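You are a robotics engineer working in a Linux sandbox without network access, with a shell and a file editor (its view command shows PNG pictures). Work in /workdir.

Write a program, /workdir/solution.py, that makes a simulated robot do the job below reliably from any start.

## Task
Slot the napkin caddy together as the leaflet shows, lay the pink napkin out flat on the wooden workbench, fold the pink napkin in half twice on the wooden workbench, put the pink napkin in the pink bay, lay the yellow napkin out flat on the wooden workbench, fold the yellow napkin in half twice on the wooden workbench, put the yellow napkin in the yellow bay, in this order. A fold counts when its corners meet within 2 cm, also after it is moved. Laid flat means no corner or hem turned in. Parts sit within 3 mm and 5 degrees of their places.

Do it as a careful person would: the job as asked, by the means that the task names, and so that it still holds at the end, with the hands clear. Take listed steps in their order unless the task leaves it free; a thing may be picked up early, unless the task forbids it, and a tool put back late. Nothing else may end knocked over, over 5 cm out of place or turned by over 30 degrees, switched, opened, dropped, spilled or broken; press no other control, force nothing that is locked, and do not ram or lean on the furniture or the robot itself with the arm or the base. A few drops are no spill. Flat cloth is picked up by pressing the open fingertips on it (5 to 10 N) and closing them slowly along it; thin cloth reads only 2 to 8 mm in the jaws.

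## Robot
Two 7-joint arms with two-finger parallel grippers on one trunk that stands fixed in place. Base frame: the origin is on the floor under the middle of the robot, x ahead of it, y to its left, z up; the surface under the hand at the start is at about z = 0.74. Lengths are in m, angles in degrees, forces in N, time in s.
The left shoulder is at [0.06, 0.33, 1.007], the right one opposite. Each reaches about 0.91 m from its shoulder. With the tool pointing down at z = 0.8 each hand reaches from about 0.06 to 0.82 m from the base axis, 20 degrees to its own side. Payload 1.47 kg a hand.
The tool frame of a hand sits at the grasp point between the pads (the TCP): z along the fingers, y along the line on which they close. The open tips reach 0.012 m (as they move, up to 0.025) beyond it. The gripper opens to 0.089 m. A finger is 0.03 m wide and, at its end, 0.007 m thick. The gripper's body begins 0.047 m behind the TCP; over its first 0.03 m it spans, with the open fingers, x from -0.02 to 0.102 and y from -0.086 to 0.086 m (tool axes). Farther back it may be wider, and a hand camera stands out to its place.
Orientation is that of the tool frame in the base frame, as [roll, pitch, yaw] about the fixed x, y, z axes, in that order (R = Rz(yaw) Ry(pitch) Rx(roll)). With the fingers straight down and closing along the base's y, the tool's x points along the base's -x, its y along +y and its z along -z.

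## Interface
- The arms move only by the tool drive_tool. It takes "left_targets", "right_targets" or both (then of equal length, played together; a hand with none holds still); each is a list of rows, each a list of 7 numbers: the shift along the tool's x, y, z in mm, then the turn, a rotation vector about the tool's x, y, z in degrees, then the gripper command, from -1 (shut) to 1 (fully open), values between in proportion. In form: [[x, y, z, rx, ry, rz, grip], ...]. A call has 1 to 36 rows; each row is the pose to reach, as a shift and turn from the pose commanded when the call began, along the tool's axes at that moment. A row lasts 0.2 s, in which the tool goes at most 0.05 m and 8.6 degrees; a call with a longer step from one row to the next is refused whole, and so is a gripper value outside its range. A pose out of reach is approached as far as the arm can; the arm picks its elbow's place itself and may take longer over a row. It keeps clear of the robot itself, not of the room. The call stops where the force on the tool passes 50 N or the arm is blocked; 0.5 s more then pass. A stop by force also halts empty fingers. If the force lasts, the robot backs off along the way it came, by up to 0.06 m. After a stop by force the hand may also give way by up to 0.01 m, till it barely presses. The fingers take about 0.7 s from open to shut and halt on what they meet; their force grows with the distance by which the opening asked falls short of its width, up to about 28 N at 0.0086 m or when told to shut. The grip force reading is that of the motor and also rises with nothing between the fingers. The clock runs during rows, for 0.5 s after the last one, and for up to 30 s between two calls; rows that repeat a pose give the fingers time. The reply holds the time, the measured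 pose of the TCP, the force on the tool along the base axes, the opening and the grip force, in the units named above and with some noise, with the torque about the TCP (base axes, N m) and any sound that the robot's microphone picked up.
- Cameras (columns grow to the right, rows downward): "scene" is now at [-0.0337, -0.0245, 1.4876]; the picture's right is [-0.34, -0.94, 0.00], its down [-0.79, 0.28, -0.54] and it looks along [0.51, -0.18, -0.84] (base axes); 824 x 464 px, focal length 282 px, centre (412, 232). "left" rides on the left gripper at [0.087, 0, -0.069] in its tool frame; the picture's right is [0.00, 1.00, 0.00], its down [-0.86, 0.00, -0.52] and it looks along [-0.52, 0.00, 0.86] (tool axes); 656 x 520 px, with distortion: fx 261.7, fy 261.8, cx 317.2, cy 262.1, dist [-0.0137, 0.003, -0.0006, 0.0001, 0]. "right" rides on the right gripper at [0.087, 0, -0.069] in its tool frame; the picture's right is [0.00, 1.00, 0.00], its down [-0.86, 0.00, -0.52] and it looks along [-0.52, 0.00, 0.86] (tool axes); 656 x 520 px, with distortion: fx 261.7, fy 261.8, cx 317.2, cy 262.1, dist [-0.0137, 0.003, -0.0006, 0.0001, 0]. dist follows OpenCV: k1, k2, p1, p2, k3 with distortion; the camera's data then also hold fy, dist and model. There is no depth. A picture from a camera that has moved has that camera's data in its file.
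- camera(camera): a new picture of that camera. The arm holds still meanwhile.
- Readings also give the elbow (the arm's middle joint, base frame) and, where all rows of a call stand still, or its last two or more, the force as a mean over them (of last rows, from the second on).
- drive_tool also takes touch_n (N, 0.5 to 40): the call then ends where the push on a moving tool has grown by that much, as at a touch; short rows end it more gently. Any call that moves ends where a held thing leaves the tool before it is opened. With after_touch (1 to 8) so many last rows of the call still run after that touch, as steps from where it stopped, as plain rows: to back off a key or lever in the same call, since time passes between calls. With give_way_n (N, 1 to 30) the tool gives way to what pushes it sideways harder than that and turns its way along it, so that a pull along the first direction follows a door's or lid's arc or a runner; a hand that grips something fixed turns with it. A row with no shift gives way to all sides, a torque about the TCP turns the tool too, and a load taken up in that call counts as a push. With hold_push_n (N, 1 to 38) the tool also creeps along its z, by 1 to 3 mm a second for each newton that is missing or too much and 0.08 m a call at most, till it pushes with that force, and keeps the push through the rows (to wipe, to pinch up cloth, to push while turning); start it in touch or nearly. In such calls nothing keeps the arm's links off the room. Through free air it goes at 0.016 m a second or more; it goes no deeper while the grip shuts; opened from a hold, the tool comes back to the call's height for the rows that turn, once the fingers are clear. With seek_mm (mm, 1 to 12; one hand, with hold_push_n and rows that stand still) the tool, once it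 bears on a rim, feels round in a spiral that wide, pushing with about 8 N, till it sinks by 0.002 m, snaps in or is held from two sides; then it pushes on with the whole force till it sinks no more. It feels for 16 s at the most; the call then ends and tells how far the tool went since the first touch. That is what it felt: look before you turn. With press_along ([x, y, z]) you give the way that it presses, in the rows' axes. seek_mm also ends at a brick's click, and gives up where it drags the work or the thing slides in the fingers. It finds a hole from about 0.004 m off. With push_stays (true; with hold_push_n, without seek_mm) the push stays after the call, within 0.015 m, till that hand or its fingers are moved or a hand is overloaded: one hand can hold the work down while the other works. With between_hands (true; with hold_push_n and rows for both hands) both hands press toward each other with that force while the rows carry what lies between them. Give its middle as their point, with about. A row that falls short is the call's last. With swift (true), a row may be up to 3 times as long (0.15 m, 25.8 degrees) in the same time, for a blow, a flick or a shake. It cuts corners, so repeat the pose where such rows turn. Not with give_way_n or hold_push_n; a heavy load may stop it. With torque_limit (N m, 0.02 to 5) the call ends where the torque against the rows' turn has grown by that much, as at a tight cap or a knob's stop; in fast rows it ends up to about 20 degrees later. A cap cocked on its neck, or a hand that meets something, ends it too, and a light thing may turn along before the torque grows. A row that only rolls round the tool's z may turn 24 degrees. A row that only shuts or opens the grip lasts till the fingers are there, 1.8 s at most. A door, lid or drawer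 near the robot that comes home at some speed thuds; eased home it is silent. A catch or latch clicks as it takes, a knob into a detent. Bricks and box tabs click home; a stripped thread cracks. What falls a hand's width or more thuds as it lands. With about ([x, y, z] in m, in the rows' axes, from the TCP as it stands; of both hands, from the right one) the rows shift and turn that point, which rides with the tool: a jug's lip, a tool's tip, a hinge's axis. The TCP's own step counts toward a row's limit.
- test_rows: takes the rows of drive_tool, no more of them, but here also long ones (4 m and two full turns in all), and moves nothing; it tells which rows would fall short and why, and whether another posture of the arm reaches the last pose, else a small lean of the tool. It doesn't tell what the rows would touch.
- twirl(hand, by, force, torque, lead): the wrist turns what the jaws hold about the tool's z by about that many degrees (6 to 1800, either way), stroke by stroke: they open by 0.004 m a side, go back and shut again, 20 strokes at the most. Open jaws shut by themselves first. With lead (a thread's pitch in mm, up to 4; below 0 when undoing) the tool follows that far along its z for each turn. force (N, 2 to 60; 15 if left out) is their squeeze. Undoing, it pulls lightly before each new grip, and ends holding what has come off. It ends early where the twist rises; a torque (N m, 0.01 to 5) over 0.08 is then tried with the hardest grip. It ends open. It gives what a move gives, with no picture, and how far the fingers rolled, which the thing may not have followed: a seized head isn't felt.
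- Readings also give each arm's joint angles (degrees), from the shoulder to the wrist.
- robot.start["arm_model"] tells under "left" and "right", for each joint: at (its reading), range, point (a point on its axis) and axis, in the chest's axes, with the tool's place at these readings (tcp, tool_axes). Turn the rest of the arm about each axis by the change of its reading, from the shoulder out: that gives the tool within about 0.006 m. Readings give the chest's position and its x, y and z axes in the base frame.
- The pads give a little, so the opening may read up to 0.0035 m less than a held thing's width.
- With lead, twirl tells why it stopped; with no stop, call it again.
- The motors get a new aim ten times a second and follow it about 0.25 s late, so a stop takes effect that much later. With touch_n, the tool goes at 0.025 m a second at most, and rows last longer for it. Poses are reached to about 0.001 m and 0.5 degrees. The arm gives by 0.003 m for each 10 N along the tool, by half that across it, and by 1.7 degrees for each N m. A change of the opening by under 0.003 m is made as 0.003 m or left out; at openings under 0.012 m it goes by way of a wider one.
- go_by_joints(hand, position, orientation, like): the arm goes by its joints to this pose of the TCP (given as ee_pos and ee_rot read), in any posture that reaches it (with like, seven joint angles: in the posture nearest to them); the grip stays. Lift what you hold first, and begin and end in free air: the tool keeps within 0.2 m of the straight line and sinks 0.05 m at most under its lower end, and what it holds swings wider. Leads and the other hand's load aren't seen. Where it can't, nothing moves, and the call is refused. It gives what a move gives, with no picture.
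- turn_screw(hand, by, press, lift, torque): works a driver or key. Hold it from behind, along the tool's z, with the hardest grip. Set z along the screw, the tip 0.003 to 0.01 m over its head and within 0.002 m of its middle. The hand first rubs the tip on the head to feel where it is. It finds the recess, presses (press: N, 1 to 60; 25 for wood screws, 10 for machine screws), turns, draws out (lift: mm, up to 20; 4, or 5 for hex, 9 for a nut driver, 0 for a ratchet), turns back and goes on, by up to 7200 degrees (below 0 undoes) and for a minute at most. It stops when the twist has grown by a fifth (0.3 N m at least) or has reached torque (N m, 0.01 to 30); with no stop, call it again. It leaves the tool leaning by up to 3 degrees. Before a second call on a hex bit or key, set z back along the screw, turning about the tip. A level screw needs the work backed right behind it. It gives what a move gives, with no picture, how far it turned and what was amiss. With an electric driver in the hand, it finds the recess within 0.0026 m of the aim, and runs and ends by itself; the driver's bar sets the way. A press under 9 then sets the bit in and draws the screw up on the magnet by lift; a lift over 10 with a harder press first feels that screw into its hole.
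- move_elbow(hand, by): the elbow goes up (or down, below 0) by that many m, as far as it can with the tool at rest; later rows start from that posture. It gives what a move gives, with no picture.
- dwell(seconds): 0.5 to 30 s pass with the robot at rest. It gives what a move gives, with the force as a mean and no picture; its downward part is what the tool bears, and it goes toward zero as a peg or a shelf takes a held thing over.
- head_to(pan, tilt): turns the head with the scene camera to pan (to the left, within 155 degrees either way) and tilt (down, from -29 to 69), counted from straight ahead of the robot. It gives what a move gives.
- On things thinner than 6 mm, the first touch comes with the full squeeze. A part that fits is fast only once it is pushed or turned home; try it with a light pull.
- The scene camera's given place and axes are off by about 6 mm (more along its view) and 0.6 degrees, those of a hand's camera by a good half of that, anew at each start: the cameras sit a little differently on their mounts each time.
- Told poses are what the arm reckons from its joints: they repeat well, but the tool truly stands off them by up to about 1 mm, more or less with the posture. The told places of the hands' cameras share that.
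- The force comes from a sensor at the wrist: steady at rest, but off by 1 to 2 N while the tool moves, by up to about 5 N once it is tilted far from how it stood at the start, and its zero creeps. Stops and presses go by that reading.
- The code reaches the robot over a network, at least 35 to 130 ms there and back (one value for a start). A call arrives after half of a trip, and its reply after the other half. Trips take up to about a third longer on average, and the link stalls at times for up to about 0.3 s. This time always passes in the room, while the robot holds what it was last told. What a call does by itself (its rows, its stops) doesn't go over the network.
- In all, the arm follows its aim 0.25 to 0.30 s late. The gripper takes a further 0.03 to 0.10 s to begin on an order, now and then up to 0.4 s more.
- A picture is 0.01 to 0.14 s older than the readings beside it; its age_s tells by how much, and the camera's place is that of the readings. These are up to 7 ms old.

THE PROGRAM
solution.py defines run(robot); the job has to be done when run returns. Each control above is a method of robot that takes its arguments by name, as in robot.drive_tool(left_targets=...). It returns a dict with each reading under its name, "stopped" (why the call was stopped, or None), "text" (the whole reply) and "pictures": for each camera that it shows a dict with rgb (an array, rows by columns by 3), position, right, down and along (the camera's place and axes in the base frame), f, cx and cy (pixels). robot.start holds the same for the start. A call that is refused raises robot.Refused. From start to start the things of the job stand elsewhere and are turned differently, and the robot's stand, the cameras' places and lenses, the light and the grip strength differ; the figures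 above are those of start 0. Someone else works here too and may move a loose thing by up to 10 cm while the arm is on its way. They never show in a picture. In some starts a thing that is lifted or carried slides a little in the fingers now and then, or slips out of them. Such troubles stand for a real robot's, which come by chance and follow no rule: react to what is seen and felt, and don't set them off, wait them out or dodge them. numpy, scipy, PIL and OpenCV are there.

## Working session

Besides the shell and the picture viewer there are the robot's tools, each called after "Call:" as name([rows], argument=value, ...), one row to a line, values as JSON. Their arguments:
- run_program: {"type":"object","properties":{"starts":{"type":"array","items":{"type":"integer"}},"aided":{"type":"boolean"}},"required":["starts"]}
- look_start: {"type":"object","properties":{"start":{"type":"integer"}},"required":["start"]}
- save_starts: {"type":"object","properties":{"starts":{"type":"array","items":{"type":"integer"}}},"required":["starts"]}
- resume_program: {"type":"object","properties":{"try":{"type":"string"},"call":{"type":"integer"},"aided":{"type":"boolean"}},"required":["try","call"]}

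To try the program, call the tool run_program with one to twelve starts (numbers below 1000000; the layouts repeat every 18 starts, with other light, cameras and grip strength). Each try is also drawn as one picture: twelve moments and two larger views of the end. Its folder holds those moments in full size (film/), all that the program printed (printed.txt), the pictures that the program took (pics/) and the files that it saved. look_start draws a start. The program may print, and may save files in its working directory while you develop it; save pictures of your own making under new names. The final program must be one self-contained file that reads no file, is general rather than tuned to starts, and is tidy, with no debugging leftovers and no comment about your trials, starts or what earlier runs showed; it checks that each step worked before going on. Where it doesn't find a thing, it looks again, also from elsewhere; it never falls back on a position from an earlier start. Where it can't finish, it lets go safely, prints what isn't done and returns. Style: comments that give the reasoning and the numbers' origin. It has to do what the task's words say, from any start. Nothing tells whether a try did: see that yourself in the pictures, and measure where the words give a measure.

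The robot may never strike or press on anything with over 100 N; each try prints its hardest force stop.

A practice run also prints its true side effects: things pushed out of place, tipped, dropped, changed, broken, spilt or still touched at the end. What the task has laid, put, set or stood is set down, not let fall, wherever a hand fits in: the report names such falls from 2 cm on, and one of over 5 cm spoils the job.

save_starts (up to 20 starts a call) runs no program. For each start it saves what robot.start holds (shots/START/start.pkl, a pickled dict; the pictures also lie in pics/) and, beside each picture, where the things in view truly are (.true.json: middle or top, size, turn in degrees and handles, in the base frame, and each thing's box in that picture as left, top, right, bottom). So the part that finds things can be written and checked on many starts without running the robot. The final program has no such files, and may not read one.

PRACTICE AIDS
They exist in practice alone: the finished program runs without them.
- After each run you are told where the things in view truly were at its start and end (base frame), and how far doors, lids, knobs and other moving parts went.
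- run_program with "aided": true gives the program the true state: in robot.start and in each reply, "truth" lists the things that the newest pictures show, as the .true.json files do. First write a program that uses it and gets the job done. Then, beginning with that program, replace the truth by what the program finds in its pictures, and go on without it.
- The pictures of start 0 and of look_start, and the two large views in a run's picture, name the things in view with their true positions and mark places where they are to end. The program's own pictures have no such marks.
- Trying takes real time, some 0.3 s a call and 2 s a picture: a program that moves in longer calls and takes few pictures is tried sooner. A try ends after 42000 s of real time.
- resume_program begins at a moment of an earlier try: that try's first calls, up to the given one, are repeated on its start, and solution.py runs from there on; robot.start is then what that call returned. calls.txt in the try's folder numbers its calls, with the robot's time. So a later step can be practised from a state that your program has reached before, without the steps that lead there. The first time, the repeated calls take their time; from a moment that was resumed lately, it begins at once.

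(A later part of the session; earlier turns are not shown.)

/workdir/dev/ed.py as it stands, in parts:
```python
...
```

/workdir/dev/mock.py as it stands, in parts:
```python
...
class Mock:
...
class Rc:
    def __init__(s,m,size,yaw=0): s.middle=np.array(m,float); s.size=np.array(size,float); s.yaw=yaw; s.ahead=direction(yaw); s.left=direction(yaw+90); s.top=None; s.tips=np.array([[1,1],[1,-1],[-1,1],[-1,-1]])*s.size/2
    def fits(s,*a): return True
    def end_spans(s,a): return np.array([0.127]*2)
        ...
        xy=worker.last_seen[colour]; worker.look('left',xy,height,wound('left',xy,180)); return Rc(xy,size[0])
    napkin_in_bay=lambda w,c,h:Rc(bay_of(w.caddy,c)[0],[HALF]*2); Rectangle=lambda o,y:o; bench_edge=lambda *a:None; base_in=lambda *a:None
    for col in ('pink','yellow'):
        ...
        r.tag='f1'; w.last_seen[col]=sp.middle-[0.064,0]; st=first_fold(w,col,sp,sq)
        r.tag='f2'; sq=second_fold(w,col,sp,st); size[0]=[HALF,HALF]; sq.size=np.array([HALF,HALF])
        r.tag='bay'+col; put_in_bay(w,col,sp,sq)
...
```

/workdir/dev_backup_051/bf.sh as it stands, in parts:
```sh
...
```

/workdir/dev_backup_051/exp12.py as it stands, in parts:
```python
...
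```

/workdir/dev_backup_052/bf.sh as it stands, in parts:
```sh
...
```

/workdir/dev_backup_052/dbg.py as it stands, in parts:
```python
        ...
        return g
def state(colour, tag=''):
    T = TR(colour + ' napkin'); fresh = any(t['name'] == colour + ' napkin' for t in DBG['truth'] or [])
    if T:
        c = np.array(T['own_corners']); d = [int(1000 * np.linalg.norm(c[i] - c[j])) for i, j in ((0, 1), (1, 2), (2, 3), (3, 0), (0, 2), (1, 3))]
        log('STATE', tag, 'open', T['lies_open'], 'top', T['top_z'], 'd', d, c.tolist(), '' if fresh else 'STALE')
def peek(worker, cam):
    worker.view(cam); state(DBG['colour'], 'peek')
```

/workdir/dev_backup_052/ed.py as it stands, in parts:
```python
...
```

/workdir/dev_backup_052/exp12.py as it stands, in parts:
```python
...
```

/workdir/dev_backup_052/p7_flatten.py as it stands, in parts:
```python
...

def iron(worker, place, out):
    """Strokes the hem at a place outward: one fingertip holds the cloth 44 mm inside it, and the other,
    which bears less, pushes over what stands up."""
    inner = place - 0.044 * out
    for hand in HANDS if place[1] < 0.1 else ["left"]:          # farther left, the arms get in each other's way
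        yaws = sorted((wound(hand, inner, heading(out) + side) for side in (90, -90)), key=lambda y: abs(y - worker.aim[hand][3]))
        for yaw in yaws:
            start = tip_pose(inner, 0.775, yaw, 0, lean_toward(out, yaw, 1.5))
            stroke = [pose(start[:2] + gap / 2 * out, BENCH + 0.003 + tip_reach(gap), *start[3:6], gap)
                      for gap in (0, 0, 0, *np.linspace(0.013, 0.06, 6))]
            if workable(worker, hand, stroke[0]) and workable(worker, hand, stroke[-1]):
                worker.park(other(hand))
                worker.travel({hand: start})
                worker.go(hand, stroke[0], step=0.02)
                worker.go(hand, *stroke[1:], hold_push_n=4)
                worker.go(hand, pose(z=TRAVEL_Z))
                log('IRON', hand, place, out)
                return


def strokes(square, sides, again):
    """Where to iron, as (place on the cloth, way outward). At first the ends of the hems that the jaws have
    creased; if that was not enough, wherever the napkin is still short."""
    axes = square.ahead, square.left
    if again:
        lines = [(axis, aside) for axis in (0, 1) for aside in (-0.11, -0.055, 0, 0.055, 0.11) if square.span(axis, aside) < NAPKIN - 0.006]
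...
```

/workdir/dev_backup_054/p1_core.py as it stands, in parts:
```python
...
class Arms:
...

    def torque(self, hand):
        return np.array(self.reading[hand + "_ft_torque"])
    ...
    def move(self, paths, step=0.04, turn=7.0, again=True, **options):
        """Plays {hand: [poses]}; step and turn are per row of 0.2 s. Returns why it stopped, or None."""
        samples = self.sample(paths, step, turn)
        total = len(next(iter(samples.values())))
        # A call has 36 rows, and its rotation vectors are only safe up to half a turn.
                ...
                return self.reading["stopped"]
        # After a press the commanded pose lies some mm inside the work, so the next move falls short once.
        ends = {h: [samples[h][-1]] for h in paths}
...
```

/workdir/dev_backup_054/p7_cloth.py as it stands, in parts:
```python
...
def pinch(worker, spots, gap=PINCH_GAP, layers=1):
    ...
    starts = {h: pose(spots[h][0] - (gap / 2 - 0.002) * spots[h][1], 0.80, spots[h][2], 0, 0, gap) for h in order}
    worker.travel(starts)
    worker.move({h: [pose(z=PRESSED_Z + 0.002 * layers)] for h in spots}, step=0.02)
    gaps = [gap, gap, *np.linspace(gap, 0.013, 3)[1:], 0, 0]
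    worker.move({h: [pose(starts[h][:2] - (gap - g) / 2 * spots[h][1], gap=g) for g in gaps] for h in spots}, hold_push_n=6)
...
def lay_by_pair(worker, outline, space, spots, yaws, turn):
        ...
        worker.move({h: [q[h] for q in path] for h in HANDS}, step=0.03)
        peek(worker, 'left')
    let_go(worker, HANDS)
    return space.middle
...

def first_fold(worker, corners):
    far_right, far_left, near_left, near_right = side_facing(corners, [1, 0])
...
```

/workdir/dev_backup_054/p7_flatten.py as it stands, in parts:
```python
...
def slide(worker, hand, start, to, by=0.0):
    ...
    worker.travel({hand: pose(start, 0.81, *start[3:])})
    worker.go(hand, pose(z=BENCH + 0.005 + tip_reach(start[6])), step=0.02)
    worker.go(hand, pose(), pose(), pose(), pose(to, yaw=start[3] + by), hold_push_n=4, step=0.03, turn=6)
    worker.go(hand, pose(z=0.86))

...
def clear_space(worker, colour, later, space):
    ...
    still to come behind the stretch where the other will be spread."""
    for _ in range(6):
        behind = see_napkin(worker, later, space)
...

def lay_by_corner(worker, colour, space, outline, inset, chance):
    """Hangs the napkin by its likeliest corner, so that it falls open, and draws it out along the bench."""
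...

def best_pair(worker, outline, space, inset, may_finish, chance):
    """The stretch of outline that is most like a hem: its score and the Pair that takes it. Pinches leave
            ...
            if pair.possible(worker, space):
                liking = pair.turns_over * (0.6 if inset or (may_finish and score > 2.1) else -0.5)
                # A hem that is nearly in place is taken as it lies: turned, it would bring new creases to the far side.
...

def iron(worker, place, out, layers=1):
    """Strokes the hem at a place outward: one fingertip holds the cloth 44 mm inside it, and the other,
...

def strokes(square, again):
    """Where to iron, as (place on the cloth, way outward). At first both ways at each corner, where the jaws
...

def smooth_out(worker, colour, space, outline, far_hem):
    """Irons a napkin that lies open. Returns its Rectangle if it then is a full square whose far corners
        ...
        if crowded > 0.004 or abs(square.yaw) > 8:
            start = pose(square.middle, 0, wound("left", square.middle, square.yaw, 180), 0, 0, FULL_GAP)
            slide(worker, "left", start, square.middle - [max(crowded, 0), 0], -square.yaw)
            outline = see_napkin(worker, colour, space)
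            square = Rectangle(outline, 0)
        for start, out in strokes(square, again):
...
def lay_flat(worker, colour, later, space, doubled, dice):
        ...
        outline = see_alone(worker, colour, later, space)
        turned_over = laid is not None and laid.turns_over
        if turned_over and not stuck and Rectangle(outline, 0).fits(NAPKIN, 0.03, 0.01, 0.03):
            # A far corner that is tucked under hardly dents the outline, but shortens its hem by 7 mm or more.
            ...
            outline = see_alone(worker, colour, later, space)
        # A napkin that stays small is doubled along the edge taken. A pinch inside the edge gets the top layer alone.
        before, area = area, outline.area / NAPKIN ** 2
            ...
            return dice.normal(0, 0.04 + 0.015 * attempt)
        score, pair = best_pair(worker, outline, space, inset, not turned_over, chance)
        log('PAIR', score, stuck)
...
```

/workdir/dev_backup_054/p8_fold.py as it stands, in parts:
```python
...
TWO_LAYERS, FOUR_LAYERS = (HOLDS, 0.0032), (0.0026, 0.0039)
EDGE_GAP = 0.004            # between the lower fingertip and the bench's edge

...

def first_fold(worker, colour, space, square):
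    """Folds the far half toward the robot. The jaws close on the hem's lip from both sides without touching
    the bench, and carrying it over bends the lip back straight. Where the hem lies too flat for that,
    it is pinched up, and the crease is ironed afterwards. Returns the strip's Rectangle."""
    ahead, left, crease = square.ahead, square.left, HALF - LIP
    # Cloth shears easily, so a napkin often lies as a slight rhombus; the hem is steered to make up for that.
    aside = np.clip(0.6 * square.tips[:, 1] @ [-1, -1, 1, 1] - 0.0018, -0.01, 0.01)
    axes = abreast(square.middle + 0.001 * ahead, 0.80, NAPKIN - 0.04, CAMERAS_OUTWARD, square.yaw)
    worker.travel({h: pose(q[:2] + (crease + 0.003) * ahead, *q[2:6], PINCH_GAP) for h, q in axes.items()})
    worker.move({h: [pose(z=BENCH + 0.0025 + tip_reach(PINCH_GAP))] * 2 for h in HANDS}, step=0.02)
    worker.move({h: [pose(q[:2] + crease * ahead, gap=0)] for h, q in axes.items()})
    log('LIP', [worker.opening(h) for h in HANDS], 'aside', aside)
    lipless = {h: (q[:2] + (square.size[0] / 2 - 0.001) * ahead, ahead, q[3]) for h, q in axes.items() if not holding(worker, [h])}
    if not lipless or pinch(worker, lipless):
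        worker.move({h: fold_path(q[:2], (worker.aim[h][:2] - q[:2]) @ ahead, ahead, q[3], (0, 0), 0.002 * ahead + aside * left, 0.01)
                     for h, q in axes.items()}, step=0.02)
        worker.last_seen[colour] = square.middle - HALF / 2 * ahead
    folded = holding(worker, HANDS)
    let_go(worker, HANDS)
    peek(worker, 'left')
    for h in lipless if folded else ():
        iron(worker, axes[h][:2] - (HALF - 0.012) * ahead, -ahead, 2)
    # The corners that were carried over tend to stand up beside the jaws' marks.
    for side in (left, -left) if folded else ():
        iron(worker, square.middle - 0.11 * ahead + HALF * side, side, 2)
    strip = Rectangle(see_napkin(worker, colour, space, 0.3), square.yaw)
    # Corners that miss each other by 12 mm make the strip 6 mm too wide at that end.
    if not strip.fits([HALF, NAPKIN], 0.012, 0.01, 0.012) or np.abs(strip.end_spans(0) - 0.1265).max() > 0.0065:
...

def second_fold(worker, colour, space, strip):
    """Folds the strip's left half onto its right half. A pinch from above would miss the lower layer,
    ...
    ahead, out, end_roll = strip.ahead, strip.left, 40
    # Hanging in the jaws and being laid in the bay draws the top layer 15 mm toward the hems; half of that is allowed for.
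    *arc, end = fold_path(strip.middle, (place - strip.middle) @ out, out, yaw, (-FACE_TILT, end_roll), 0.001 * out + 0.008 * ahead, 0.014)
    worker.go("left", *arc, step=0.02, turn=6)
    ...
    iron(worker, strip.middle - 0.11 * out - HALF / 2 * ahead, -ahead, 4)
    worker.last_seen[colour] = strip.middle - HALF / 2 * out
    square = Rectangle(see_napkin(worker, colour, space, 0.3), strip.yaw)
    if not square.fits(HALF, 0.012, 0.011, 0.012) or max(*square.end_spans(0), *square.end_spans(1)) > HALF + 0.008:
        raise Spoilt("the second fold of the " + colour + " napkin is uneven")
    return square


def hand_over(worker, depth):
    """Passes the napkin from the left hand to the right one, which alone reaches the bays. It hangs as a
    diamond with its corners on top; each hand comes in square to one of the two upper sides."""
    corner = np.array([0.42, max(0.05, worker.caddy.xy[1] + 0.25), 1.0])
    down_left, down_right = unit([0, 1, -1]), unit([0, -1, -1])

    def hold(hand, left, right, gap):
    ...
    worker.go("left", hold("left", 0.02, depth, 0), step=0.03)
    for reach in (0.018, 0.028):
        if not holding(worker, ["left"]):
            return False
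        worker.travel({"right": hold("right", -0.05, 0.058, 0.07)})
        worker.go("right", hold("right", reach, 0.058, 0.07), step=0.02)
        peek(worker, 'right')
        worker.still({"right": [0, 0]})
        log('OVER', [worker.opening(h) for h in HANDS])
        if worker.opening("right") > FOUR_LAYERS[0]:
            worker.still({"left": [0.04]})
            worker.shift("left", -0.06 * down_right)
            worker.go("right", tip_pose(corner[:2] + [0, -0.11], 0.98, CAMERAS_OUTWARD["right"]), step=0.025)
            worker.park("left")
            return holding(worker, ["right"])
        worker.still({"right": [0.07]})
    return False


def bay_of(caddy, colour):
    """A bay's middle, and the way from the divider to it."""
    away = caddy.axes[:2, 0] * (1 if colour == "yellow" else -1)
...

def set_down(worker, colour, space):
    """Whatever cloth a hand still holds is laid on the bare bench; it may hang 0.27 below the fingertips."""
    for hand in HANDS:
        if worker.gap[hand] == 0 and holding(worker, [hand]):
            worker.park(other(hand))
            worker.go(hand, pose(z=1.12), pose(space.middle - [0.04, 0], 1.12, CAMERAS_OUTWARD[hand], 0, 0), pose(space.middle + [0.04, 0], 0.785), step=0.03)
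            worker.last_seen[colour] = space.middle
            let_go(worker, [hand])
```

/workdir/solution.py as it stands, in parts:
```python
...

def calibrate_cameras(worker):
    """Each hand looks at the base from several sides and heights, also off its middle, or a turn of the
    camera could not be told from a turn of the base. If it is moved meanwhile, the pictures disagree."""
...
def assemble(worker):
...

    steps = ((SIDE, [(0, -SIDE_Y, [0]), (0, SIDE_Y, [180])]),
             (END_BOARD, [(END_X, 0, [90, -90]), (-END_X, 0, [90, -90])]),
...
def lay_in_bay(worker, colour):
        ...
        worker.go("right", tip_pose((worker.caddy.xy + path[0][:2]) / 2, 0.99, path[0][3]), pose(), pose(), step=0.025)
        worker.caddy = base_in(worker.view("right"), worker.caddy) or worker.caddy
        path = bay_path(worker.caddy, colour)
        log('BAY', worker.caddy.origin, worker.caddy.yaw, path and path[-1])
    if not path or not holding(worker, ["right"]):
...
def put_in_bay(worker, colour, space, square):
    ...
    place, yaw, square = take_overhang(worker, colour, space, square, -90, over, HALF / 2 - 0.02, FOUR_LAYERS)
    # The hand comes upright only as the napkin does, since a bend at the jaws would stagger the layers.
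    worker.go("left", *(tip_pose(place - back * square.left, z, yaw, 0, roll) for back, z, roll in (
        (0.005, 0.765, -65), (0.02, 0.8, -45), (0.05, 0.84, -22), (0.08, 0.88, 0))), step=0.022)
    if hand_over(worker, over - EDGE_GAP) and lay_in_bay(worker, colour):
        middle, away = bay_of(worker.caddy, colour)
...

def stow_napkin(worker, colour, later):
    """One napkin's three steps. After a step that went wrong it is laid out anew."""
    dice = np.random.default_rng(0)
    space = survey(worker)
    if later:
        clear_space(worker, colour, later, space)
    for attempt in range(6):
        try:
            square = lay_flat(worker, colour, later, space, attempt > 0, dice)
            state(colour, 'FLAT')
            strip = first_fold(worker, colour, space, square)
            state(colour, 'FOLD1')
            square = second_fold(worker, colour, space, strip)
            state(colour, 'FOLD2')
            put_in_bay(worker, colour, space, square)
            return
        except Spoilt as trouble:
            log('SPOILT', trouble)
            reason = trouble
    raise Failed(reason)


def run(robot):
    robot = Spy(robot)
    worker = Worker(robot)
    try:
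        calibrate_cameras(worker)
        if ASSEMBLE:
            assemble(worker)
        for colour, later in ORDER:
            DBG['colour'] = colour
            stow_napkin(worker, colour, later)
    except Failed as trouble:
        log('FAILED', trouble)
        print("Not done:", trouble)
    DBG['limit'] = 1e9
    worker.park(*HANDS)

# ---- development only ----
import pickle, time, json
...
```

```bash
cd /workdir; python3 - <<'EOF'
exec(open('/workdir/dev/ed.py').read())
between(P1,'''        samples = self.sample(paths, step, turn)
        total''','''        # After a press the commanded''','''        rest = paths
        while all(rest.values()):
            # A call has 36 rows. The rest is cut anew, since a hand may have fallen short.
            samples = self.sample(rest, step, turn)
            part, rest = {h: samples[h][:36] for h in paths}, {h: samples[h][36:] for h in paths}
            self.reading = self.robot.drive_tool(**{h + "_targets": self.rows(h, part[h]) for h in paths}, **options)
            for h in paths:
                self.gap[h] = part[h][-1][6]
                self.arrived(h, None if self.reading["stopped"] else part[h][-1])
            if self.reading["stopped"]:
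                return self.reading["stopped"]
''')
sub(P1,'''    def torque(self, hand):''','''    def push(self, hands, newtons):
        """What hands that are in free air now will read when they press down so hard: the zero creeps by up to 3 N."""
        return newtons + float(np.clip(np.mean([self.force(h)[2] for h in hands]), 1 - newtons, 4))

    def torque(self, hand):''')
# slide
sub(P7,'''    worker.go(hand, pose(z=BENCH + 0.005 + tip_reach(start[6])), step=0.02)
    worker.go(hand, pose(), pose(), pose(), pose(to, yaw=start[3] + by), hold_push_n=4, step=0.03, turn=6)
''','''    push = worker.push([hand], 5)
    worker.go(hand, pose(z=BENCH + 0.0035 + tip_reach(start[6])), step=0.02)
    worker.go(hand, *[pose()] * 6, pose(to, yaw=start[3] + by), hold_push_n=push, step=0.03, turn=6)
''')
sub(P7,'''        worker.travel(starts)
''','''        worker.travel(starts)
        push = worker.push(empty, push)
''')
between(P7,'def iron(','def strokes(','''def iron(worker, place, out):
    """Strokes the hem at a place outward: one fingertip holds the cloth 44 mm inside it, and the other,
    which bears less, pushes over what stands up."""
    inner = place - 0.044 * out
    # Reaching across gets the arms in each other's way, but close to its shoulder the left one folds up tight and may stick.
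    tight = np.linalg.norm(place - SHOULDER["left"]) < 0.2 and place[1] < 0.22
    for hand in HANDS[::-1] if tight else HANDS if place[1] < 0.27 else ["left"]:
        yaws = sorted((wound(hand, inner, heading(out) + side) for side in (90, -90)), key=lambda y: abs(y - worker.aim[hand][3]))
        for yaw in yaws:
            start = tip_pose(inner, 0.78, yaw, 0, lean_toward(out, yaw, 1.5))
            stroke = [pose(start[:2] + gap / 2 * out, BENCH + 0.003 + tip_reach(gap), *start[3:6], gap)
                      for gap in (0, 0, 0, *np.linspace(0.013, 0.06, 6))]
            if workable(worker, hand, stroke[0]) and workable(worker, hand, stroke[-1]):
                worker.park(other(hand))
                worker.travel({hand: start})
                push = worker.push([hand], 4)
                worker.go(hand, stroke[0], step=0.02)
                worker.go(hand, *stroke[1:], hold_push_n=push)
                worker.go(hand, pose(z=TRAVEL_Z))
                log('IRON', hand, place, out)
                return
    log('NOIRON', place, out)


''')
sub(P7,'''def smooth_out(''','''def square_up(worker, colour, space, square, by):
    """Slides an open napkin away from the robot by a length and turns it square. Returns its new outline."""
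    start = pose(square.middle, 0, wound("left", square.middle, square.yaw, 180), 0, 0, FULL_GAP)
    slide(worker, "left", start, square.middle + [by, 0], -square.yaw)
    log('NOTE squared', round(by, 3))
    return see_napkin(worker, colour, space)


def smooth_out(''')
sub(P7,'''            start = pose(square.middle, 0, wound("left", square.middle, square.yaw, 180), 0, 0, FULL_GAP)
            slide(worker, "left", start, square.middle - [max(crowded, 0), 0], -square.yaw)
            outline = see_napkin(worker, colour, space)
''','''            outline = square_up(worker, colour, space, square, -max(crowded, 0))
''')
sub(P7,'def best_pair(worker, outline, space, inset, may_finish, chance):','def best_pair(worker, outline, space, inset, chance):')
sub(P7,'''(0.6 if inset or (may_finish and score > 2.1) else -0.5)''','''(0.9 if score > 2.1 else 0.6 if inset else -0.5)''')
sub(P7,'''        turned_over = laid is not None and laid.turns_over
        if turned_over and not stuck and''','''        if laid is not None and laid.turns_over and not stuck and''')
sub(P7,'''        # A napkin that stays small''','''        # A finger has to stand between the near hem and the bench's edge.
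        if outline.area > 0.9 * NAPKIN ** 2 and outline.points[:, 0].min() < space.near + 0.011:
            square = Rectangle(outline, 0)
            outline = square_up(worker, colour, space, square, space.near + 0.018 - square.middle[0] - square.points[:, 0].min())
        # A napkin that stays small''')
sub(P7,'inset, not turned_over, chance)','inset, chance)')
between(P8,'def first_fold(','    # Corners that miss each other','''def first_fold(worker, colour, space, square):
    """Folds the far half toward the robot. The jaws close on the hem's lip from both sides without pressing on
    the bench, and carrying it over bends the lip back straight; a pinch would leave a crease that props
    the corners apart. Returns the strip's Rectangle."""
    ahead, left, crease = square.ahead, square.left, HALF - LIP
    # Cloth shears easily, so a napkin often lies as a slight rhombus; the hem is steered to make up for that.
    aside = np.clip(0.6 * square.tips[:, 1] @ [-1, -1, 1, 1] - 0.0018, -0.01, 0.01)
    axes = abreast(square.middle + 0.001 * ahead, 0.80, NAPKIN - 0.04, CAMERAS_OUTWARD, square.yaw)
    worker.travel({h: pose(q[:2] + (crease + 0.003) * ahead, *q[2:6], PINCH_GAP) for h, q in axes.items()})
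    empty = HANDS
    for height in (0.0025, 0.001):
        worker.move({h: [pose(axes[h][:2] + (crease + 0.003) * ahead, BENCH + 0.006 + tip_reach(PINCH_GAP), gap=PINCH_GAP)]
                     + [pose(z=BENCH + height + tip_reach(PINCH_GAP))] * 2 for h in empty}, step=0.02)
        worker.move({h: [pose(axes[h][:2] + crease * ahead, gap=0)] for h in empty})
        log('LIP', [worker.opening(h) for h in HANDS], 'aside', aside)
        empty = [h for h in HANDS if not holding(worker, [h])]
        if not empty:
            break
        worker.move({h: [pose(z=BENCH + 0.05)] for h in empty})
    else:
        let_go(worker, HANDS)
        raise Spoilt("the hem of the " + colour + " napkin could not be gripped")
    worker.move({h: fold_path(q[:2], crease, ahead, q[3], (0, 0), 0.002 * ahead + aside * left, 0.01) for h, q in axes.items()}, step=0.02)
    let_go(worker, HANDS)
    worker.last_seen[colour] = square.middle - HALF / 2 * ahead
    strip = Rectangle(see_napkin(worker, colour, space, 0.3), square.yaw)
''')
sub(P8,'''def second_fold(worker, colour, space, strip):''','''def corner_shade(outline, square):
    """The steepest change of brightness, per mm, from 15 to 45 mm inside the corner where the layers end.
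    Smooth cloth stays under 2 %; the edge of a layer that falls short or is turned up makes 3 to 6 %."""
    light = ndimage.gaussian_filter(np.log(outline.top.rgb.sum(2) + 1.0), 0.5)
    undotted = ndimage.grey_opening(light, footprint=cv2.getStructuringElement(cv2.MORPH_ELLIPSE, (7, 7)))
    slope = ndimage.gaussian_gradient_magnitude(undotted, 1.2) * (ndimage.distance_transform_edt(outline.mask) > 5)
    depths = np.mgrid[16:45, 10:45].reshape(2, -1).T / 1000
    return np.sort(outline.top.sample(slope, square.middle + (depths - square.size / 2) @ [square.ahead, square.left]))[-25]


def second_fold(worker, colour, space, strip, fussy):''')
sub(P8,'0.001 * out + 0.008 * ahead','0.005 * out + STAGGER * ahead')
sub(P8,'''    # Hanging in the jaws and being laid in the bay draws the top layer 15 mm toward the hems; half of that is allowed for.
''','')
sub(P8,'''EDGE_GAP = ''','''STAGGER = 0.007             # half of what the top layer creeps toward the hems on the way into the bay
EDGE_GAP = ''')
between(P8,'''    peek(worker, 'left')
    # The top corner would''','def hand_over(','''    worker.last_seen[colour] = strip.middle - HALF / 2 * out
    outline = see_napkin(worker, colour, space, 0.3)
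    square = Rectangle(outline, strip.yaw)
    # Layers that miss each other widen the square, or notch its corner.
    size = HALF + np.array([STAGGER, 0])
    even = square.fits(size, 0.012, 0.006, 0.012) and all(square.end_spans(axis).max() < size[axis] + 0.0065 for axis in (0, 1))
    log('NOTE shade', round(1000 * corner_shade(outline, square)), even)
    if not even or (fussy and corner_shade(outline, square) > 0.028):
        raise Spoilt("the second fold of the " + colour + " napkin is uneven")
    return square


''')
between(P8,'''    for reach in (0.018, 0.028):''','def bay_of(','''    if not holding(worker, ["left"]):
        return False
    worker.travel({"right": hold("right", -0.05, 0.058, 0.07)})
    worker.go("right", hold("right", 0.018, 0.058, 0.07), step=0.02)
    peek(worker, 'right')
    worker.still({"right": [0, 0]})
    log('OVER', [worker.opening(h) for h in HANDS])
    # Fewer than four layers within 18 mm of the edge mean that the corners do not meet.
    passed = worker.opening("right") > FOUR_LAYERS[0]
    giver, way = ("left", down_right) if passed else ("right", down_left)
    worker.still({giver: [0.04]})
    worker.shift(giver, -0.06 * way)
    if passed:
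        worker.go("right", tip_pose(corner[:2] + [0, -0.11], 0.98, CAMERAS_OUTWARD["right"]), step=0.025)
    worker.park(giver)
    return passed and holding(worker, ["right"])


''')
between(P8,'def set_down(',None,'''def set_down(worker, colour, space):
    """Whatever cloth a hand still holds is laid on the bare bench; it may hang 0.27 below the fingertips."""
    for hand in HANDS:
        if worker.gap[hand] == 0 and holding(worker, [hand]):
            place = space.middle - [0, 0.07 * (hand == "right")]
            worker.park(other(hand))
            worker.go(hand, pose(z=1.1), pose(place - [0.04, 0], 1.08, CAMERAS_OUTWARD[hand], 0, 0), pose(place + [0.04, 0], 0.785), step=0.03)
            worker.last_seen[colour] = place
            let_go(worker, [hand])
''')
sub(P9,'second_fold(worker, colour, space, strip)','second_fold(worker, colour, space, strip, attempt < 4)')
sub(P9,'range(6)','range(10)')
EOF
sed -n 95,135p dev/p1_core.py
```

```text
        if planned is not None:
            off = self.aim[hand] - planned
            if np.abs(off[:3]).max() < 0.0015 and np.abs(off[3:6]).max() < 0.7:
                self.aim[hand] = planned + off / 3

    def rows(self, hand, poses):
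        origin, axes = self.aim[hand][:3], tool_axes(self.aim[hand])
        return [[*(axes.T @ (q[:3] - origin) * 1000),
                 *Rotation.from_matrix(axes.T @ tool_axes(q)).as_rotvec(degrees=True),
                 float(np.clip(2 * q[6] / FULL_GAP - 1, -1, 1))] for q in poses]

    def sample(self, paths, step, turn):
        """Cuts the hands' paths into rows that are played together. The gap changes at the
        start of a leg, since in-between openings under 12 mm make the fingers open again."""
        last = {h: self.aim[h] for h in paths}
        samples = {h: [] for h in paths}
        for leg in zip(*paths.values()):
            goal = {h: np.where(np.isnan(q), last[h], q) for h, q in zip(paths, leg)}
            change = [goal[h] - last[h] for h in paths]
            count = max(max(np.linalg.norm(d[:3]) / step, np.linalg.norm(d[3:6]) / turn) for d in change)
            count = max(1, int(np.ceil(count - 1e-6)))
            for h in paths:
                part = np.linspace(last[h], goal[h], count + 1)[1:]
                part[:, 6] = goal[h][6]
                samples[h].extend(part)
            last = goal
        return samples

    def move(self, paths, step=0.04, turn=7.0, again=True, **options):
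        """Plays {hand: [poses]}; step and turn are per row of 0.2 s. Returns why it stopped, or None."""
        rest = paths
        while all(rest.values()):
            # A call has 36 rows. The rest is cut anew, since a hand may have fallen short.
            samples = self.sample(rest, step, turn)
            part, rest = {h: samples[h][:36] for h in paths}, {h: samples[h][36:] for h in paths}
            self.reading = self.robot.drive_tool(**{h + "_targets": self.rows(h, part[h]) for h in paths}, **options)
            for h in paths:
                self.gap[h] = part[h][-1][6]
                self.arrived(h, None if self.reading["stopped"] else part[h][-1])
            if self.reading["stopped"]:
                return self.reading["stopped"]
```

```bash
cd /workdir; cat > dev/xr.py <<'EOF'
# harness for resumed runs that begin with a twice-folded napkin on the bench
CASES={'109':dict(colour='pink',mounts={'left':[-4.758,1.7607,-0.6373,-0.1532,-0.3003,0.1095],'right':[1.6499,-1.3468,-6.2391,-0.2568,0.0547,-0.2238]},caddy=(0.474,-0.2898,-0.05),space=(0.2485,0.558,0.19,0.409),
   order=None, xy=(0.36,0.235))}
def tpeek(worker,tag):
    for cam in ('scene','right','left'):
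        worker.picture(cam)
        T=[t for t in DBG['truth'] or [] if t['name']==DBG['colour']+' napkin']
        if T: break
    else: return log('TP',tag,'unseen')
    c=np.array(T[0]['own_corners'])[DBG['order']]; f=lambda v:','.join('%d'%round(x*1000) for x in v)
    h=DBG.get('frame'); F=worker.tool(h) if h else Frame([0,0,0.748],np.eye(3))
    d=F.into(c); sp=max(np.linalg.norm(a-b) for a in c for b in c)
    log('TP','%-8s'%tag,'v%d'%DBG['n'],h,'D',f(d[0]),'| BAC',*[f(x-d[0]) for x in d[1:]],'| sp %.0f'%(sp*1000),'o',worker.opening('left'),worker.opening('right'))
def setup(robot,case):
    K=CASES[case]; w=Worker(robot); w.mounts.update({h:np.array(m) for h,m in K['mounts'].items()})
    w.caddy=Frame.level(K['caddy'][:2],BASE_Z,K['caddy'][2]); sp=Space(*K['space']); DBG['colour']=col=K['colour']; DBG['order']=K['order']
    w.last_seen[col]=np.array(K['xy']); w.parked={'right'}
    sq=Rectangle(see_napkin(w,col,sp,0.3),0)
    return w,col,sp,sq
EOF
python3 - <<'EOF'
import numpy as np
c=np.array([[0.513, 0.317, 0.75], [0.269, 0.312, 0.741], [0.278, 0.059, 0.745], [0.525, 0.064, 0.751]])
print('A=0 C=1 D=2 B=3 -> order D,B,A,C = [2,3,0,1]')
EOF
sed -i "s/order=None/order=[2,3,0,1]/" dev/xr.py
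cat > dev/exp55.py <<'EOF'
def hand_over(worker, depth):
    corner = np.array([0.42, max(0.05, worker.caddy.xy[1] + 0.25), 1.0])
    down_left, down_right = unit([0, 1, -1]), unit([0, -1, -1])
    def hold(hand, left, right, gap):
        tips = corner + left * down_left + right * down_right
        return tip_pose(tips, tips[2], CAMERAS_OUTWARD[hand], -45, 0, gap)
    DBG['frame']='left'; tpeek(worker,'lifted')
    worker.go("left", hold("left", 0.02, depth, 0), step=0.03)
    worker.travel({"right": hold("right", -0.05, 0.058, 0.07)})
    worker.go("right", hold("right", 0.018, 0.058, 0.07), step=0.02)
    DBG['frame']='right'; tpeek(worker,'around')
    worker.still({"right": [0, 0]}); tpeek(worker,'shut')
    worker.still({'left': [0.04]}); tpeek(worker,'lopen')
    worker.shift('left', -0.06 * down_right); tpeek(worker,'lgone')
    worker.go("right", tip_pose(corner[:2] + [0, -0.11], 0.98, CAMERAS_OUTWARD["right"]), step=0.025); tpeek(worker,'upright')
    worker.park('left'); tpeek(worker,'wait')
    return True
def lay_in_bay(worker, colour):
    path = bay_path(worker.caddy, colour)
    worker.go("right", tip_pose((worker.caddy.xy + path[0][:2]) / 2, 0.99, path[0][3]), pose(), pose(), step=0.025); tpeek(worker,'turned')
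    for k,q in enumerate(path):
        worker.go("right", q, step=0.025); tpeek(worker,'path%d'%k)
    worker.go("right", pose(gap=0.014), pose(gap=0.028)); tpeek(worker,'open')
    worker.go("right", pose(z=0.88), step=0.02); tpeek(worker,'up')
    return True
def run(robot):
    w,col,sp,sq=setup(Spy(robot),'109'); tpeek(w,'f2')
    put_in_bay(w,col,sp,sq); DBG['frame']=None; tpeek(w,'end')
EOF
dev/bf.sh xr.py exp55.py; python3 -c "__name__='x'; exec(open('dev/mock.py').read())" 2>&1 | tail -22; cat dev/build.sh
```

```text
A=0 C=1 D=2 B=3 -> order D,B,A,C = [2,3,0,1]
Traceback (most recent call last):
  File "<string>", line 1, in <module>
    __name__='x'; exec(open('dev/mock.py').read())
                  ~~~~^^^^^^^^^^^^^^^^^^^^^^^^^^^^
  File "<string>", line 54, in <module>
TypeError: second_fold() missing 1 required positional argument: 'fussy'
#!/bin/sh
# build.sh files... : concatenates dev parts into solution.py
cd /workdir/dev && cat "$@" > ../solution.py && python3 -m py_compile ../solution.py && rm -rf ../__pycache__
```

```bash
cd /workdir; python3 - <<'EOF'
exec(open('/workdir/dev/ed.py').read())
sub('/workdir/dev/mock.py','second_fold(w,col,sp,st)','second_fold(w,col,sp,st,True)')
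sub('/workdir/dev/mock.py','base_in=lambda *a:None','base_in=lambda *a:None; corner_shade=lambda *a:0')
sub('/workdir/dev/mock.py','def fits(s,*a)','def fits(s,*a)')
EOF
python3 -c "__name__='x'; exec(open('dev/mock.py').read())" 2>&1 | tail -22 | cut -c1-220
```

```text
0 0 llllllll [] {('baypink', 'right', 'wrist'): np.float64(-28.597)}
1 0 llllllll [] {('baypink', 'right', 'wrist'): np.float64(-12.835), ('iron', 'right', 'wrist'): np.float64(-12.835)}
2 0 llllllll [] {}
3 0 llllllll [] {}
4 -2 llllllll [] {('baypink', 'right', 'wrist'): np.float64(-5.294), ('iron', 'right', 'wrist'): np.float64(-5.294)}
5 0 llllllll [] {('baypink', 'right', 'wrist'): np.float64(-12.835), ('iron', 'right', 'wrist'): np.float64(-12.835)}
6 0 llllllll [] {('baypink', 'right', 'wrist'): np.float64(-12.835), ('iron', 'right', 'wrist'): np.float64(-12.835)}
7 0 llllllll [] {('baypink', 'right', 'wrist'): np.float64(-4.342), ('iron', 'right', 'wrist'): np.float64(-4.342)}
8 -5 llllllll [] {}
9 2 llllllll [] {('baypink', 'right', 'wrist'): np.float64(-6.583), ('iron', 'right', 'wrist'): np.float64(-6.583)}
10 0 llllllll [] {('baypink', 'right', 'wrist'): np.float64(-3.021), ('iron', 'right', 'wrist'): np.float64(-3.021)}
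11 183 llllllll [] {('bayyellow', 'right', 'wrist'): np.float64(-16.06)}
12 -12 llllllll [] {('baypink', 'right', 'wrist'): np.float64(-20.593), ('iron', 'right', 'wrist'): np.float64(-20.593)}
13 0 llllllll [] {}
14 0 llllllll [] {('baypink', 'right', 'wrist'): np.float64(-5.326), ('iron', 'right', 'wrist'): np.float64(-5.326)}
15 0 llllllll [] {('baypink', 'right', 'wrist'): np.float64(-12.835), ('iron', 'right', 'wrist'): np.float64(-12.835)}
16 0 llllllll [] {('baypink', 'right', 'wrist'): np.float64(-3.021), ('iron', 'right', 'wrist'): np.float64(-3.021)}
17 0 llllllll [] {('baypink', 'right', 'wrist'): np.float64(-3.021), ('iron', 'right', 'wrist'): np.float64(-3.021)}
```

Call:
resume_program(try="052_start109", call=368, aided=true)

```text
start 109: the program crashed; ended at 673 s after 13 calls; force stops 0; side effects: none; picture: runs/055_start109/film.png
truly, at the start (base frame, m): caddy side middle [0.487, -0.492, 0.762], turned -94.0 degrees; caddy side middle [0.49, -0.442, 0.762], turned 86.0 degrees; caddy end board middle [0.581, -0.057, 0.776], turned -91.0 degrees; caddy end board middle [0.641, -0.058, 0.776], turned -91.0 degrees; caddy divider middle [0.701, -0.06, 0.796], turned -91.0 degrees; pink napkin middle [0.404, 0.218, 0.755], its own corners [[0.386, 0.216, 0.741], [0.377, 0.146, 0.746], [0.484, 0.205, 0.741], [0.42, 0.342, 0.741]], 36% lying open; wooden workbench top [0.648, -0.36, 0.74], turned -90.0 degrees; pink bay top [0.389, -0.29, 0.748], turned -90.0 degrees; yellow napkin middle [0.616, 0.237, 0.751], its own corners [[0.705, 0.324, 0.758], [0.649, 0.292, 0.741], [0.525, 0.172, 0.741], [0.525, 0.289, 0.741]], 35% lying open; yellow bay top [0.556, -0.29, 0.748], turned -90.0 degrees; napkin caddy middle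 [0.473, -0.29, 0.756], turned -90.0 degrees; board tray middle [0.641, -0.058, 0.751], turned -91.0 degrees; narrow tray middle [0.488, -0.467, 0.747], turned -94.0 degrees
truly, at the end (base frame, m): caddy side middle [0.474, -0.377, 0.764], turned -90.0 degrees; caddy side middle [0.474, -0.203, 0.764], turned 90.0 degrees; caddy end board middle [0.307, -0.291, 0.778], turned -90.0 degrees; caddy end board middle [0.641, -0.291, 0.778], turned -90.0 degrees; caddy divider middle [0.424, -0.303, 0.77], turned -91.0 degrees; pink napkin middle [0.375, 0.324, 0.75], its own corners [[0.338, 0.412, 0.741], [0.439, 0.313, 0.742], [0.398, 0.441, 0.742], [0.383, 0.285, 0.777]], 26% lying open; wooden workbench top [0.648, -0.36, 0.74], turned -90.0 degrees; pink bay top [0.39, -0.29, 0.748], turned -90.0 degrees; yellow napkin middle [0.635, 0.236, 0.75], its own corners [[0.707, 0.331, 0.755], [0.652, 0.291, 0.741], [0.547, 0.164, 0.741], [0.558, 0.3, 0.741]], 34% lying open; yellow bay top [0.557, -0.29, 0.748], turned -90.0 degrees; narrow tray middle [0.488, -0.467, 0.747], turned -94.0 degrees; napkin caddy middle [0.474, -0.29, 0.756], turned -90.0 degrees
Traceback (most recent call last):
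  File "solution.py", line 1956, in run
    put_in_bay(w,col,sp,sq); DBG['frame']=None; tpeek(w,'end')
    ~~~~~~~~~~^^^^^^^^^^^^^
  File "solution.py", line 1799, in put_in_bay
    place, yaw, square = take_overhang(worker, colour, space, square, -90, over, HALF / 2 - 0.02, FOUR_LAYERS)
                         ~~~~~~~~~~~~~^^^^^^^^^^^^^^^^^^^^^^^^^^^^^^^^^^^^^^^^^^^^^^^^^^^^^^^^^^^^^^^^^^^^^^^^
  File "solution.py", line 1668, in take_overhang
    place, folded = overhang(worker, colour, space, folded, turn * (attempt == 0), over + 0.003 * attempt)
                    ~~~~~~~~^^^^^^^^^^^^^^^^^^^^^^^^^^^^^^^^^^^^^^^^^^^^^^^^^^^^^^^^^^^^^^^^^^^^^^^^^^^^^^
  File "solution.py", line 1636, in overhang
    raise Spoilt("the folded " + colour + " napkin could not be slid to the bench's edge")
<run_path>.Spoilt: the folded pink napkin could not be slid to the bench's edge
```

```bash
cd /workdir; cat runs/055_start109/log.txt | cut -c1-260 | head -20; diff <(head -368 runs/052_start109/calls.txt) <(head -368 runs/055_start109/calls.txt) | head -12; wc -l solution.py dev/p1_core.py dev/p7_flatten.py dev/p8_fold.py
```

```text
[ 1645  653.2 c1]     l[0.291, 0.2344, 0.9537][179.9, -13.3, 0.0] F[-0.09, -0.24, 0.55] o0.0888 j7=31 
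[ 1646  653.2 c2]    pic v001 left
[ 1647  653.2 c2] STATE seen area 0.288 open 0.26 top 0.779 d [142, 135, 160, 142, 68, 67] [[0.334, 0.011, 0.741], [0.432, 0.115, 0.742], [0.304, 0.072, 0.746], [0.462, 0.064, 0.775]] 
[ 1647  653.2 c2] RECT [0.4169 0.0411] 23.7 [158.  130.8] [48.2 12.5  8.   4.5] 17.8 36.7 spans [169.  97. 112.  80.] far 96.4
[ 1648  653.2 c3]    pic v002 scene
[ 1648  653.2 c3] TP f2       v2 None D 304,72,-2 | BAC 158,-8,29 30,-61,-5 128,43,-4 | sp 161 o 0.0888 0.0452
[ 1653  656.6 c4]    {'hand': 'left', 'position': [0.4168843626976013, 0.041117578744888306, 0.93], 'orientation': [180.0, 0.0, 23.708892822265618], 'like': [np.float64(38.988669435354765), 20, 0, 100, 0, 70, np.float64(62.697562257620405)]} l[0.4172, 0.042, 0
[ 1656  659.0 c5]     l[0.4173, 0.0404, 0.8102][-179.9, 0.0, 23.7] F[0.0, 0.1, 0.6] o0.0888 j7=64 
[ 1661  660.3 c6]     l[0.417, 0.0406, 0.7553][-179.9, 0.0, 23.7] F[0.0, -0.2, 0.3] o0.0888 j7=64 
[ 1704  666.0 c7]    {'hold_push_n': 5.6} l[0.3594, 0.348, 0.7527][-179.6, -0.4, -90.1] F[0.3, -1.9, 5.3] o0.0897 j7=-95 
[ 1711  667.3 c8]     l[0.3584, 0.3483, 0.8571][-179.7, -0.3, -90.1] F[-0.1, -0.1, 0.5] o0.0888 j7=-94 
[ 1713  668.1 c9]     l[0.3597, 0.3482, 0.8602][-179.8, -0.4, -90.1] F[-0.3, -0.3, 0.3] o0.0888 j7=-94 
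[ 1714  669.2 c10]     l[0.3598, 0.3475, 0.9304][-179.7, -0.4, -90.1] F[0.0, 0.0, 0.5] o0.0888 j7=-94 
[ 1718  671.7 c11]    {'hand': 'left', 'position': [0.28925142711341123, 0.34899859690666196, 0.9531977238019026], 'orientation': [180.0, -13.000000000000005, -1.2722218725854067e-14], 'like': [np.float64(-4.737408560631187), 20, 0, 100, 0, 70, np.float64(-4.7
[ 1720  673.0 c12]     l[0.2897, 0.3494, 0.953][180.0, -12.9, -0.1] F[-0.18, -0.04, 0.56] o0.0888 j7=-6 
[ 1721  673.0 c13]    pic v003 left
[ 1721  673.0 c13] STATE seen area 0.256 open 0.26 top 0.777 d [141, 134, 160, 139, 66, 71] [[0.338, 0.412, 0.741], [0.439, 0.313, 0.742], [0.398, 0.441, 0.742], [0.383, 0.285, 0.777]] 
[ 1721  673.0 c13] RECT [0.3763 0.3328] 18.6 [106.9 162.6] [18.3  3.9  4.6 25.4] 16.8 25.5 spans [ 72. 104. 170. 123.] far 177.8
132,368c132,368
< 132 222.9 s go_by_joints
< 133 224.2 s drive_tool
< 134 227.0 s go_by_joints
< 135 229.1 s drive_tool
< 136 229.2 s camera
< 137 231.7 s drive_tool
< 138 231.8 s camera
< 139 233.4 s drive_tool
< 140 233.5 s camera
< 141 235.1 s drive_tool
< 142 235.2 s camera
  1956 solution.py
   175 dev/p1_core.py
   451 dev/p7_flatten.py
   266 dev/p8_fold.py
  2848 total
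```

View /workdir/runs/055_start109/film.png

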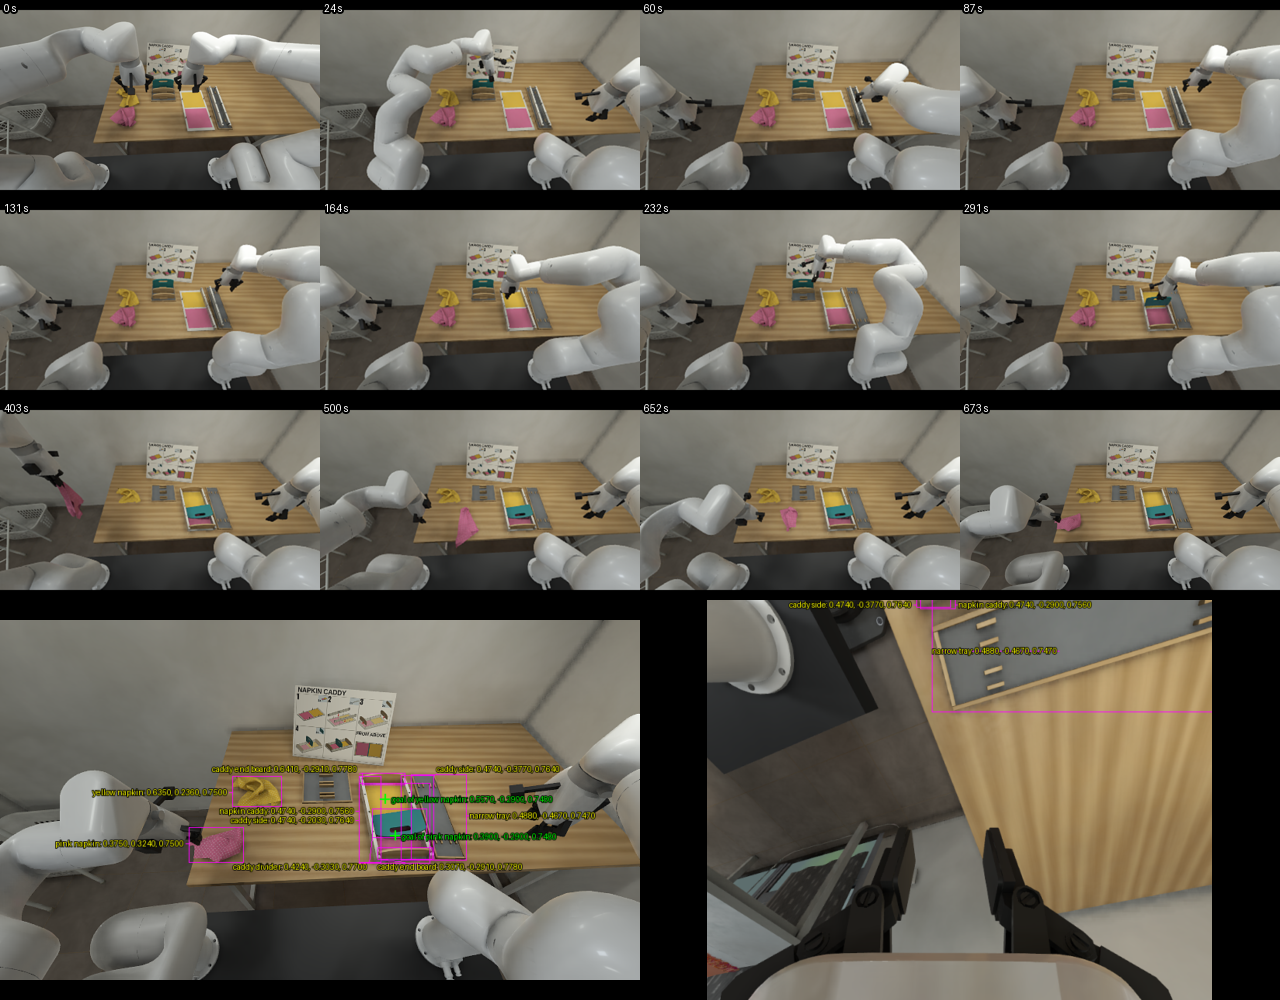

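```bash
cd /workdir; python3 - <<'EOF'
exec(open('/workdir/dev/ed.py').read())
sub(P8,'''    worker.go("left", hold("left", 0.02, depth, 0), step=0.03)
''','''    peek(worker, 'lifted', 'left')
    worker.go("left", hold("left", 0.02, depth, 0), step=0.03)
''')
sub(P8,'''    peek(worker, 'right')
    worker.still({"right": [0, 0]})
''','''    peek(worker, 'around', 'right')
    worker.still({"right": [0, 0]})
    peek(worker, 'shut', 'right')
''')
sub(P8,'''    if passed:
''','''    peek(worker, 'lgone', 'right')
    if passed:
''')
sub(P8,'''    worker.park(giver)
''','''    worker.park(giver)
    peek(worker, 'upright', 'right')
''')
sub(P8,'''        worker.caddy = base_in(worker.view("right"), worker.caddy) or worker.caddy
''','''        worker.caddy = base_in(worker.view("right"), worker.caddy) or worker.caddy
        peek(worker, 'turned', 'right')
''')
sub(P8,'''    peek(worker, 'right')
    worker.go("right", pose(gap=0.014), pose(gap=0.028), pose(z=0.88), step=0.02)
''','''    peek(worker, 'laid', 'right')
    worker.go("right", pose(gap=0.014), pose(gap=0.028), pose(z=0.88), step=0.02)
    peek(worker, 'up', 'right')
''')
between(P8,'''    # The hand comes upright only as''','''    if hand_over(''','''    peek(worker, 'face', 'left')
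    # Bending the gripped corner up past its yield creases all layers alike; in the bay they then point down together.
    worker.go("left", *(tip_pose(place - back * square.left, z, yaw, 0, roll) for back, z, roll in (
        (0, 0.752, -60), (0.006, 0.749, -20), (0.008, 0.748, crimp(colour)), (0.03, 0.8, 0), (0.08, 0.88, 0))), step=0.022)
''')
open(P9,'w').write('''

def stow_napkin(worker, colour, later):
    """One napkin's three steps. After a step that went wrong it is laid out anew."""
    dice = np.random.default_rng(0)
    space = survey(worker)
    if later:
        clear_space(worker, colour, later, space)
    for attempt in range(10):
        try:
            square = lay_flat(worker, colour, later, space, attempt > 0, dice)
            state(colour, 'FLAT')
            strip = first_fold(worker, colour, space, square)
            state(colour, 'FOLD1')
            # The test by shade is dropped in the end, in case it is a shadow that keeps failing it.
            square = second_fold(worker, colour, space, strip, fussy=attempt < 4)
            state(colour, 'FOLD2')
            put_in_bay(worker, colour, space, square)
            return
        except Spoilt as trouble:
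            log('SPOILT', trouble)
            reason = str(trouble)
    raise Failed(reason)


def run(robot):
    worker = Worker(robot)
    jobs = [("slot the caddy together", assemble, ()),
            ("lay out, fold and put away the pink napkin", stow_napkin, ("pink", "yellow")),
            ("lay out, fold and put away the yellow napkin", stow_napkin, ("yellow", None))]
    for done, (_, job, arguments) in enumerate(jobs):
        try:
            job(worker, *arguments)
        except (Failed, robot.Refused) as trouble:      # each step puts down what it holds before it gives up
            log('FAILED', trouble)
            print("Not done: %s (%s)." % ("; ".join(name for name, _, _ in jobs[done:]), trouble))
            break
    worker.park(*HANDS)
''')
sub(P5,'''    steps = ((SIDE,''','''    calibrate_cameras(worker)
    steps = ((SIDE,''')
D='/workdir/dev/dbg.py'
between(D,'def state(',None,'''def state(colour, tag=''):
    T = TR(colour + ' napkin'); fresh = any(t['name'] == colour + ' napkin' for t in DBG['truth'] or [])
    if T:
        c = np.array(T['own_corners']); d = [int(1000 * np.linalg.norm(c[i] - c[j])) for i, j in ((0, 1), (1, 2), (2, 3), (3, 0), (0, 2), (1, 3))]
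        if tag == 'FLAT':
            far = np.argsort(-c[:, 0]); o = sorted(far[:2], key=lambda i: -c[i, 1]) + sorted(far[2:], key=lambda i: -c[i, 1])
            DBG['order'] = [o[3], o[1], o[0], o[2]]; DBG['colour'] = colour
        log('STATE', tag, 'open', T['lies_open'], 'top', T['top_z'], 'd', d, c.tolist(), '' if fresh else 'STALE')
def peek(worker, tag, hand):
    if DBG['truth'] is None: return
    for cam in (hand, 'scene', other(hand)):
        worker.picture(cam)
        T = [t for t in DBG['truth'] or [] if t['name'] == DBG['colour'] + ' napkin']
        if T: break
    else: return log('TP', tag, 'unseen')
    c = np.array(T[0]['own_corners'])[DBG['order']]; f = lambda v: ','.join('%d' % round(x * 1000) for x in v)
    d = worker.tool(hand).into(c); sp = max(np.linalg.norm(a - b) for a in c for b in c)
    log('TP', tag, 'v%d' % DBG['n'], hand, 'D', f(d[0]), 'BAC', *[f(x - d[0]) for x in d[1:]], 'sp %.0f' % (sp * 1000))
_run = run
def run(robot):
    DBG['salt'] = int(abs(robot.start['left_ee_pos'][0]) * 1e4 + robot.start['pictures']['scene']['rgb'][::7, ::7].sum())
    _run(Spy(robot))
''')
open('/workdir/dev/exp12.py','w').write('''DBG['limit']=2300
def crimp(colour):
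    r=(5,30)[(DBG['salt']+(colour=='pink'))%2]; log('NOTE crimp',r); return r
''')
sub('/workdir/dev/mock.py','corner_shade=lambda *a:0','corner_shade=lambda *a:0; crimp=lambda c:30')
EOF
dev/bf.sh exp12.py; python3 -c "__name__='x'; exec(open('dev/mock.py').read())" 2>&1 | tail -22 | cut -c1-200 | grep -v wrist; python3 -m pyflakes solution.py 2>&1 | head; grep -n "peek(" dev/p[1-9]*.py | grep -v p7_cloth | wc -l; grep -n "^import\|^from" solution.py
```

```text
2 0 llllllll [] {}
3 0 llllllll [] {}
8 -5 llllllll [] {}
13 0 llllllll [] {}
python3.13: No module named pyflakes
9
1:import itertools
3:import cv2
4:import numpy as np
5:from scipy import ndimage
6:from scipy.optimize import least_squares
7:from scipy.spatial import cKDTree
8:from scipy.spatial.transform import Rotation
1874:import pickle, time, json
```

```bash
cd /workdir; python3 -c "__name__='x'; exec(open('dev/mock.py').read())" 2>&1 | grep -c "reach\|room\|Error"; rm -rf dev_backup_056; mkdir dev_backup_056; cp dev/p*.py dev/dbg.py dev/exp12.py dev_backup_056/
```

```text
0
```

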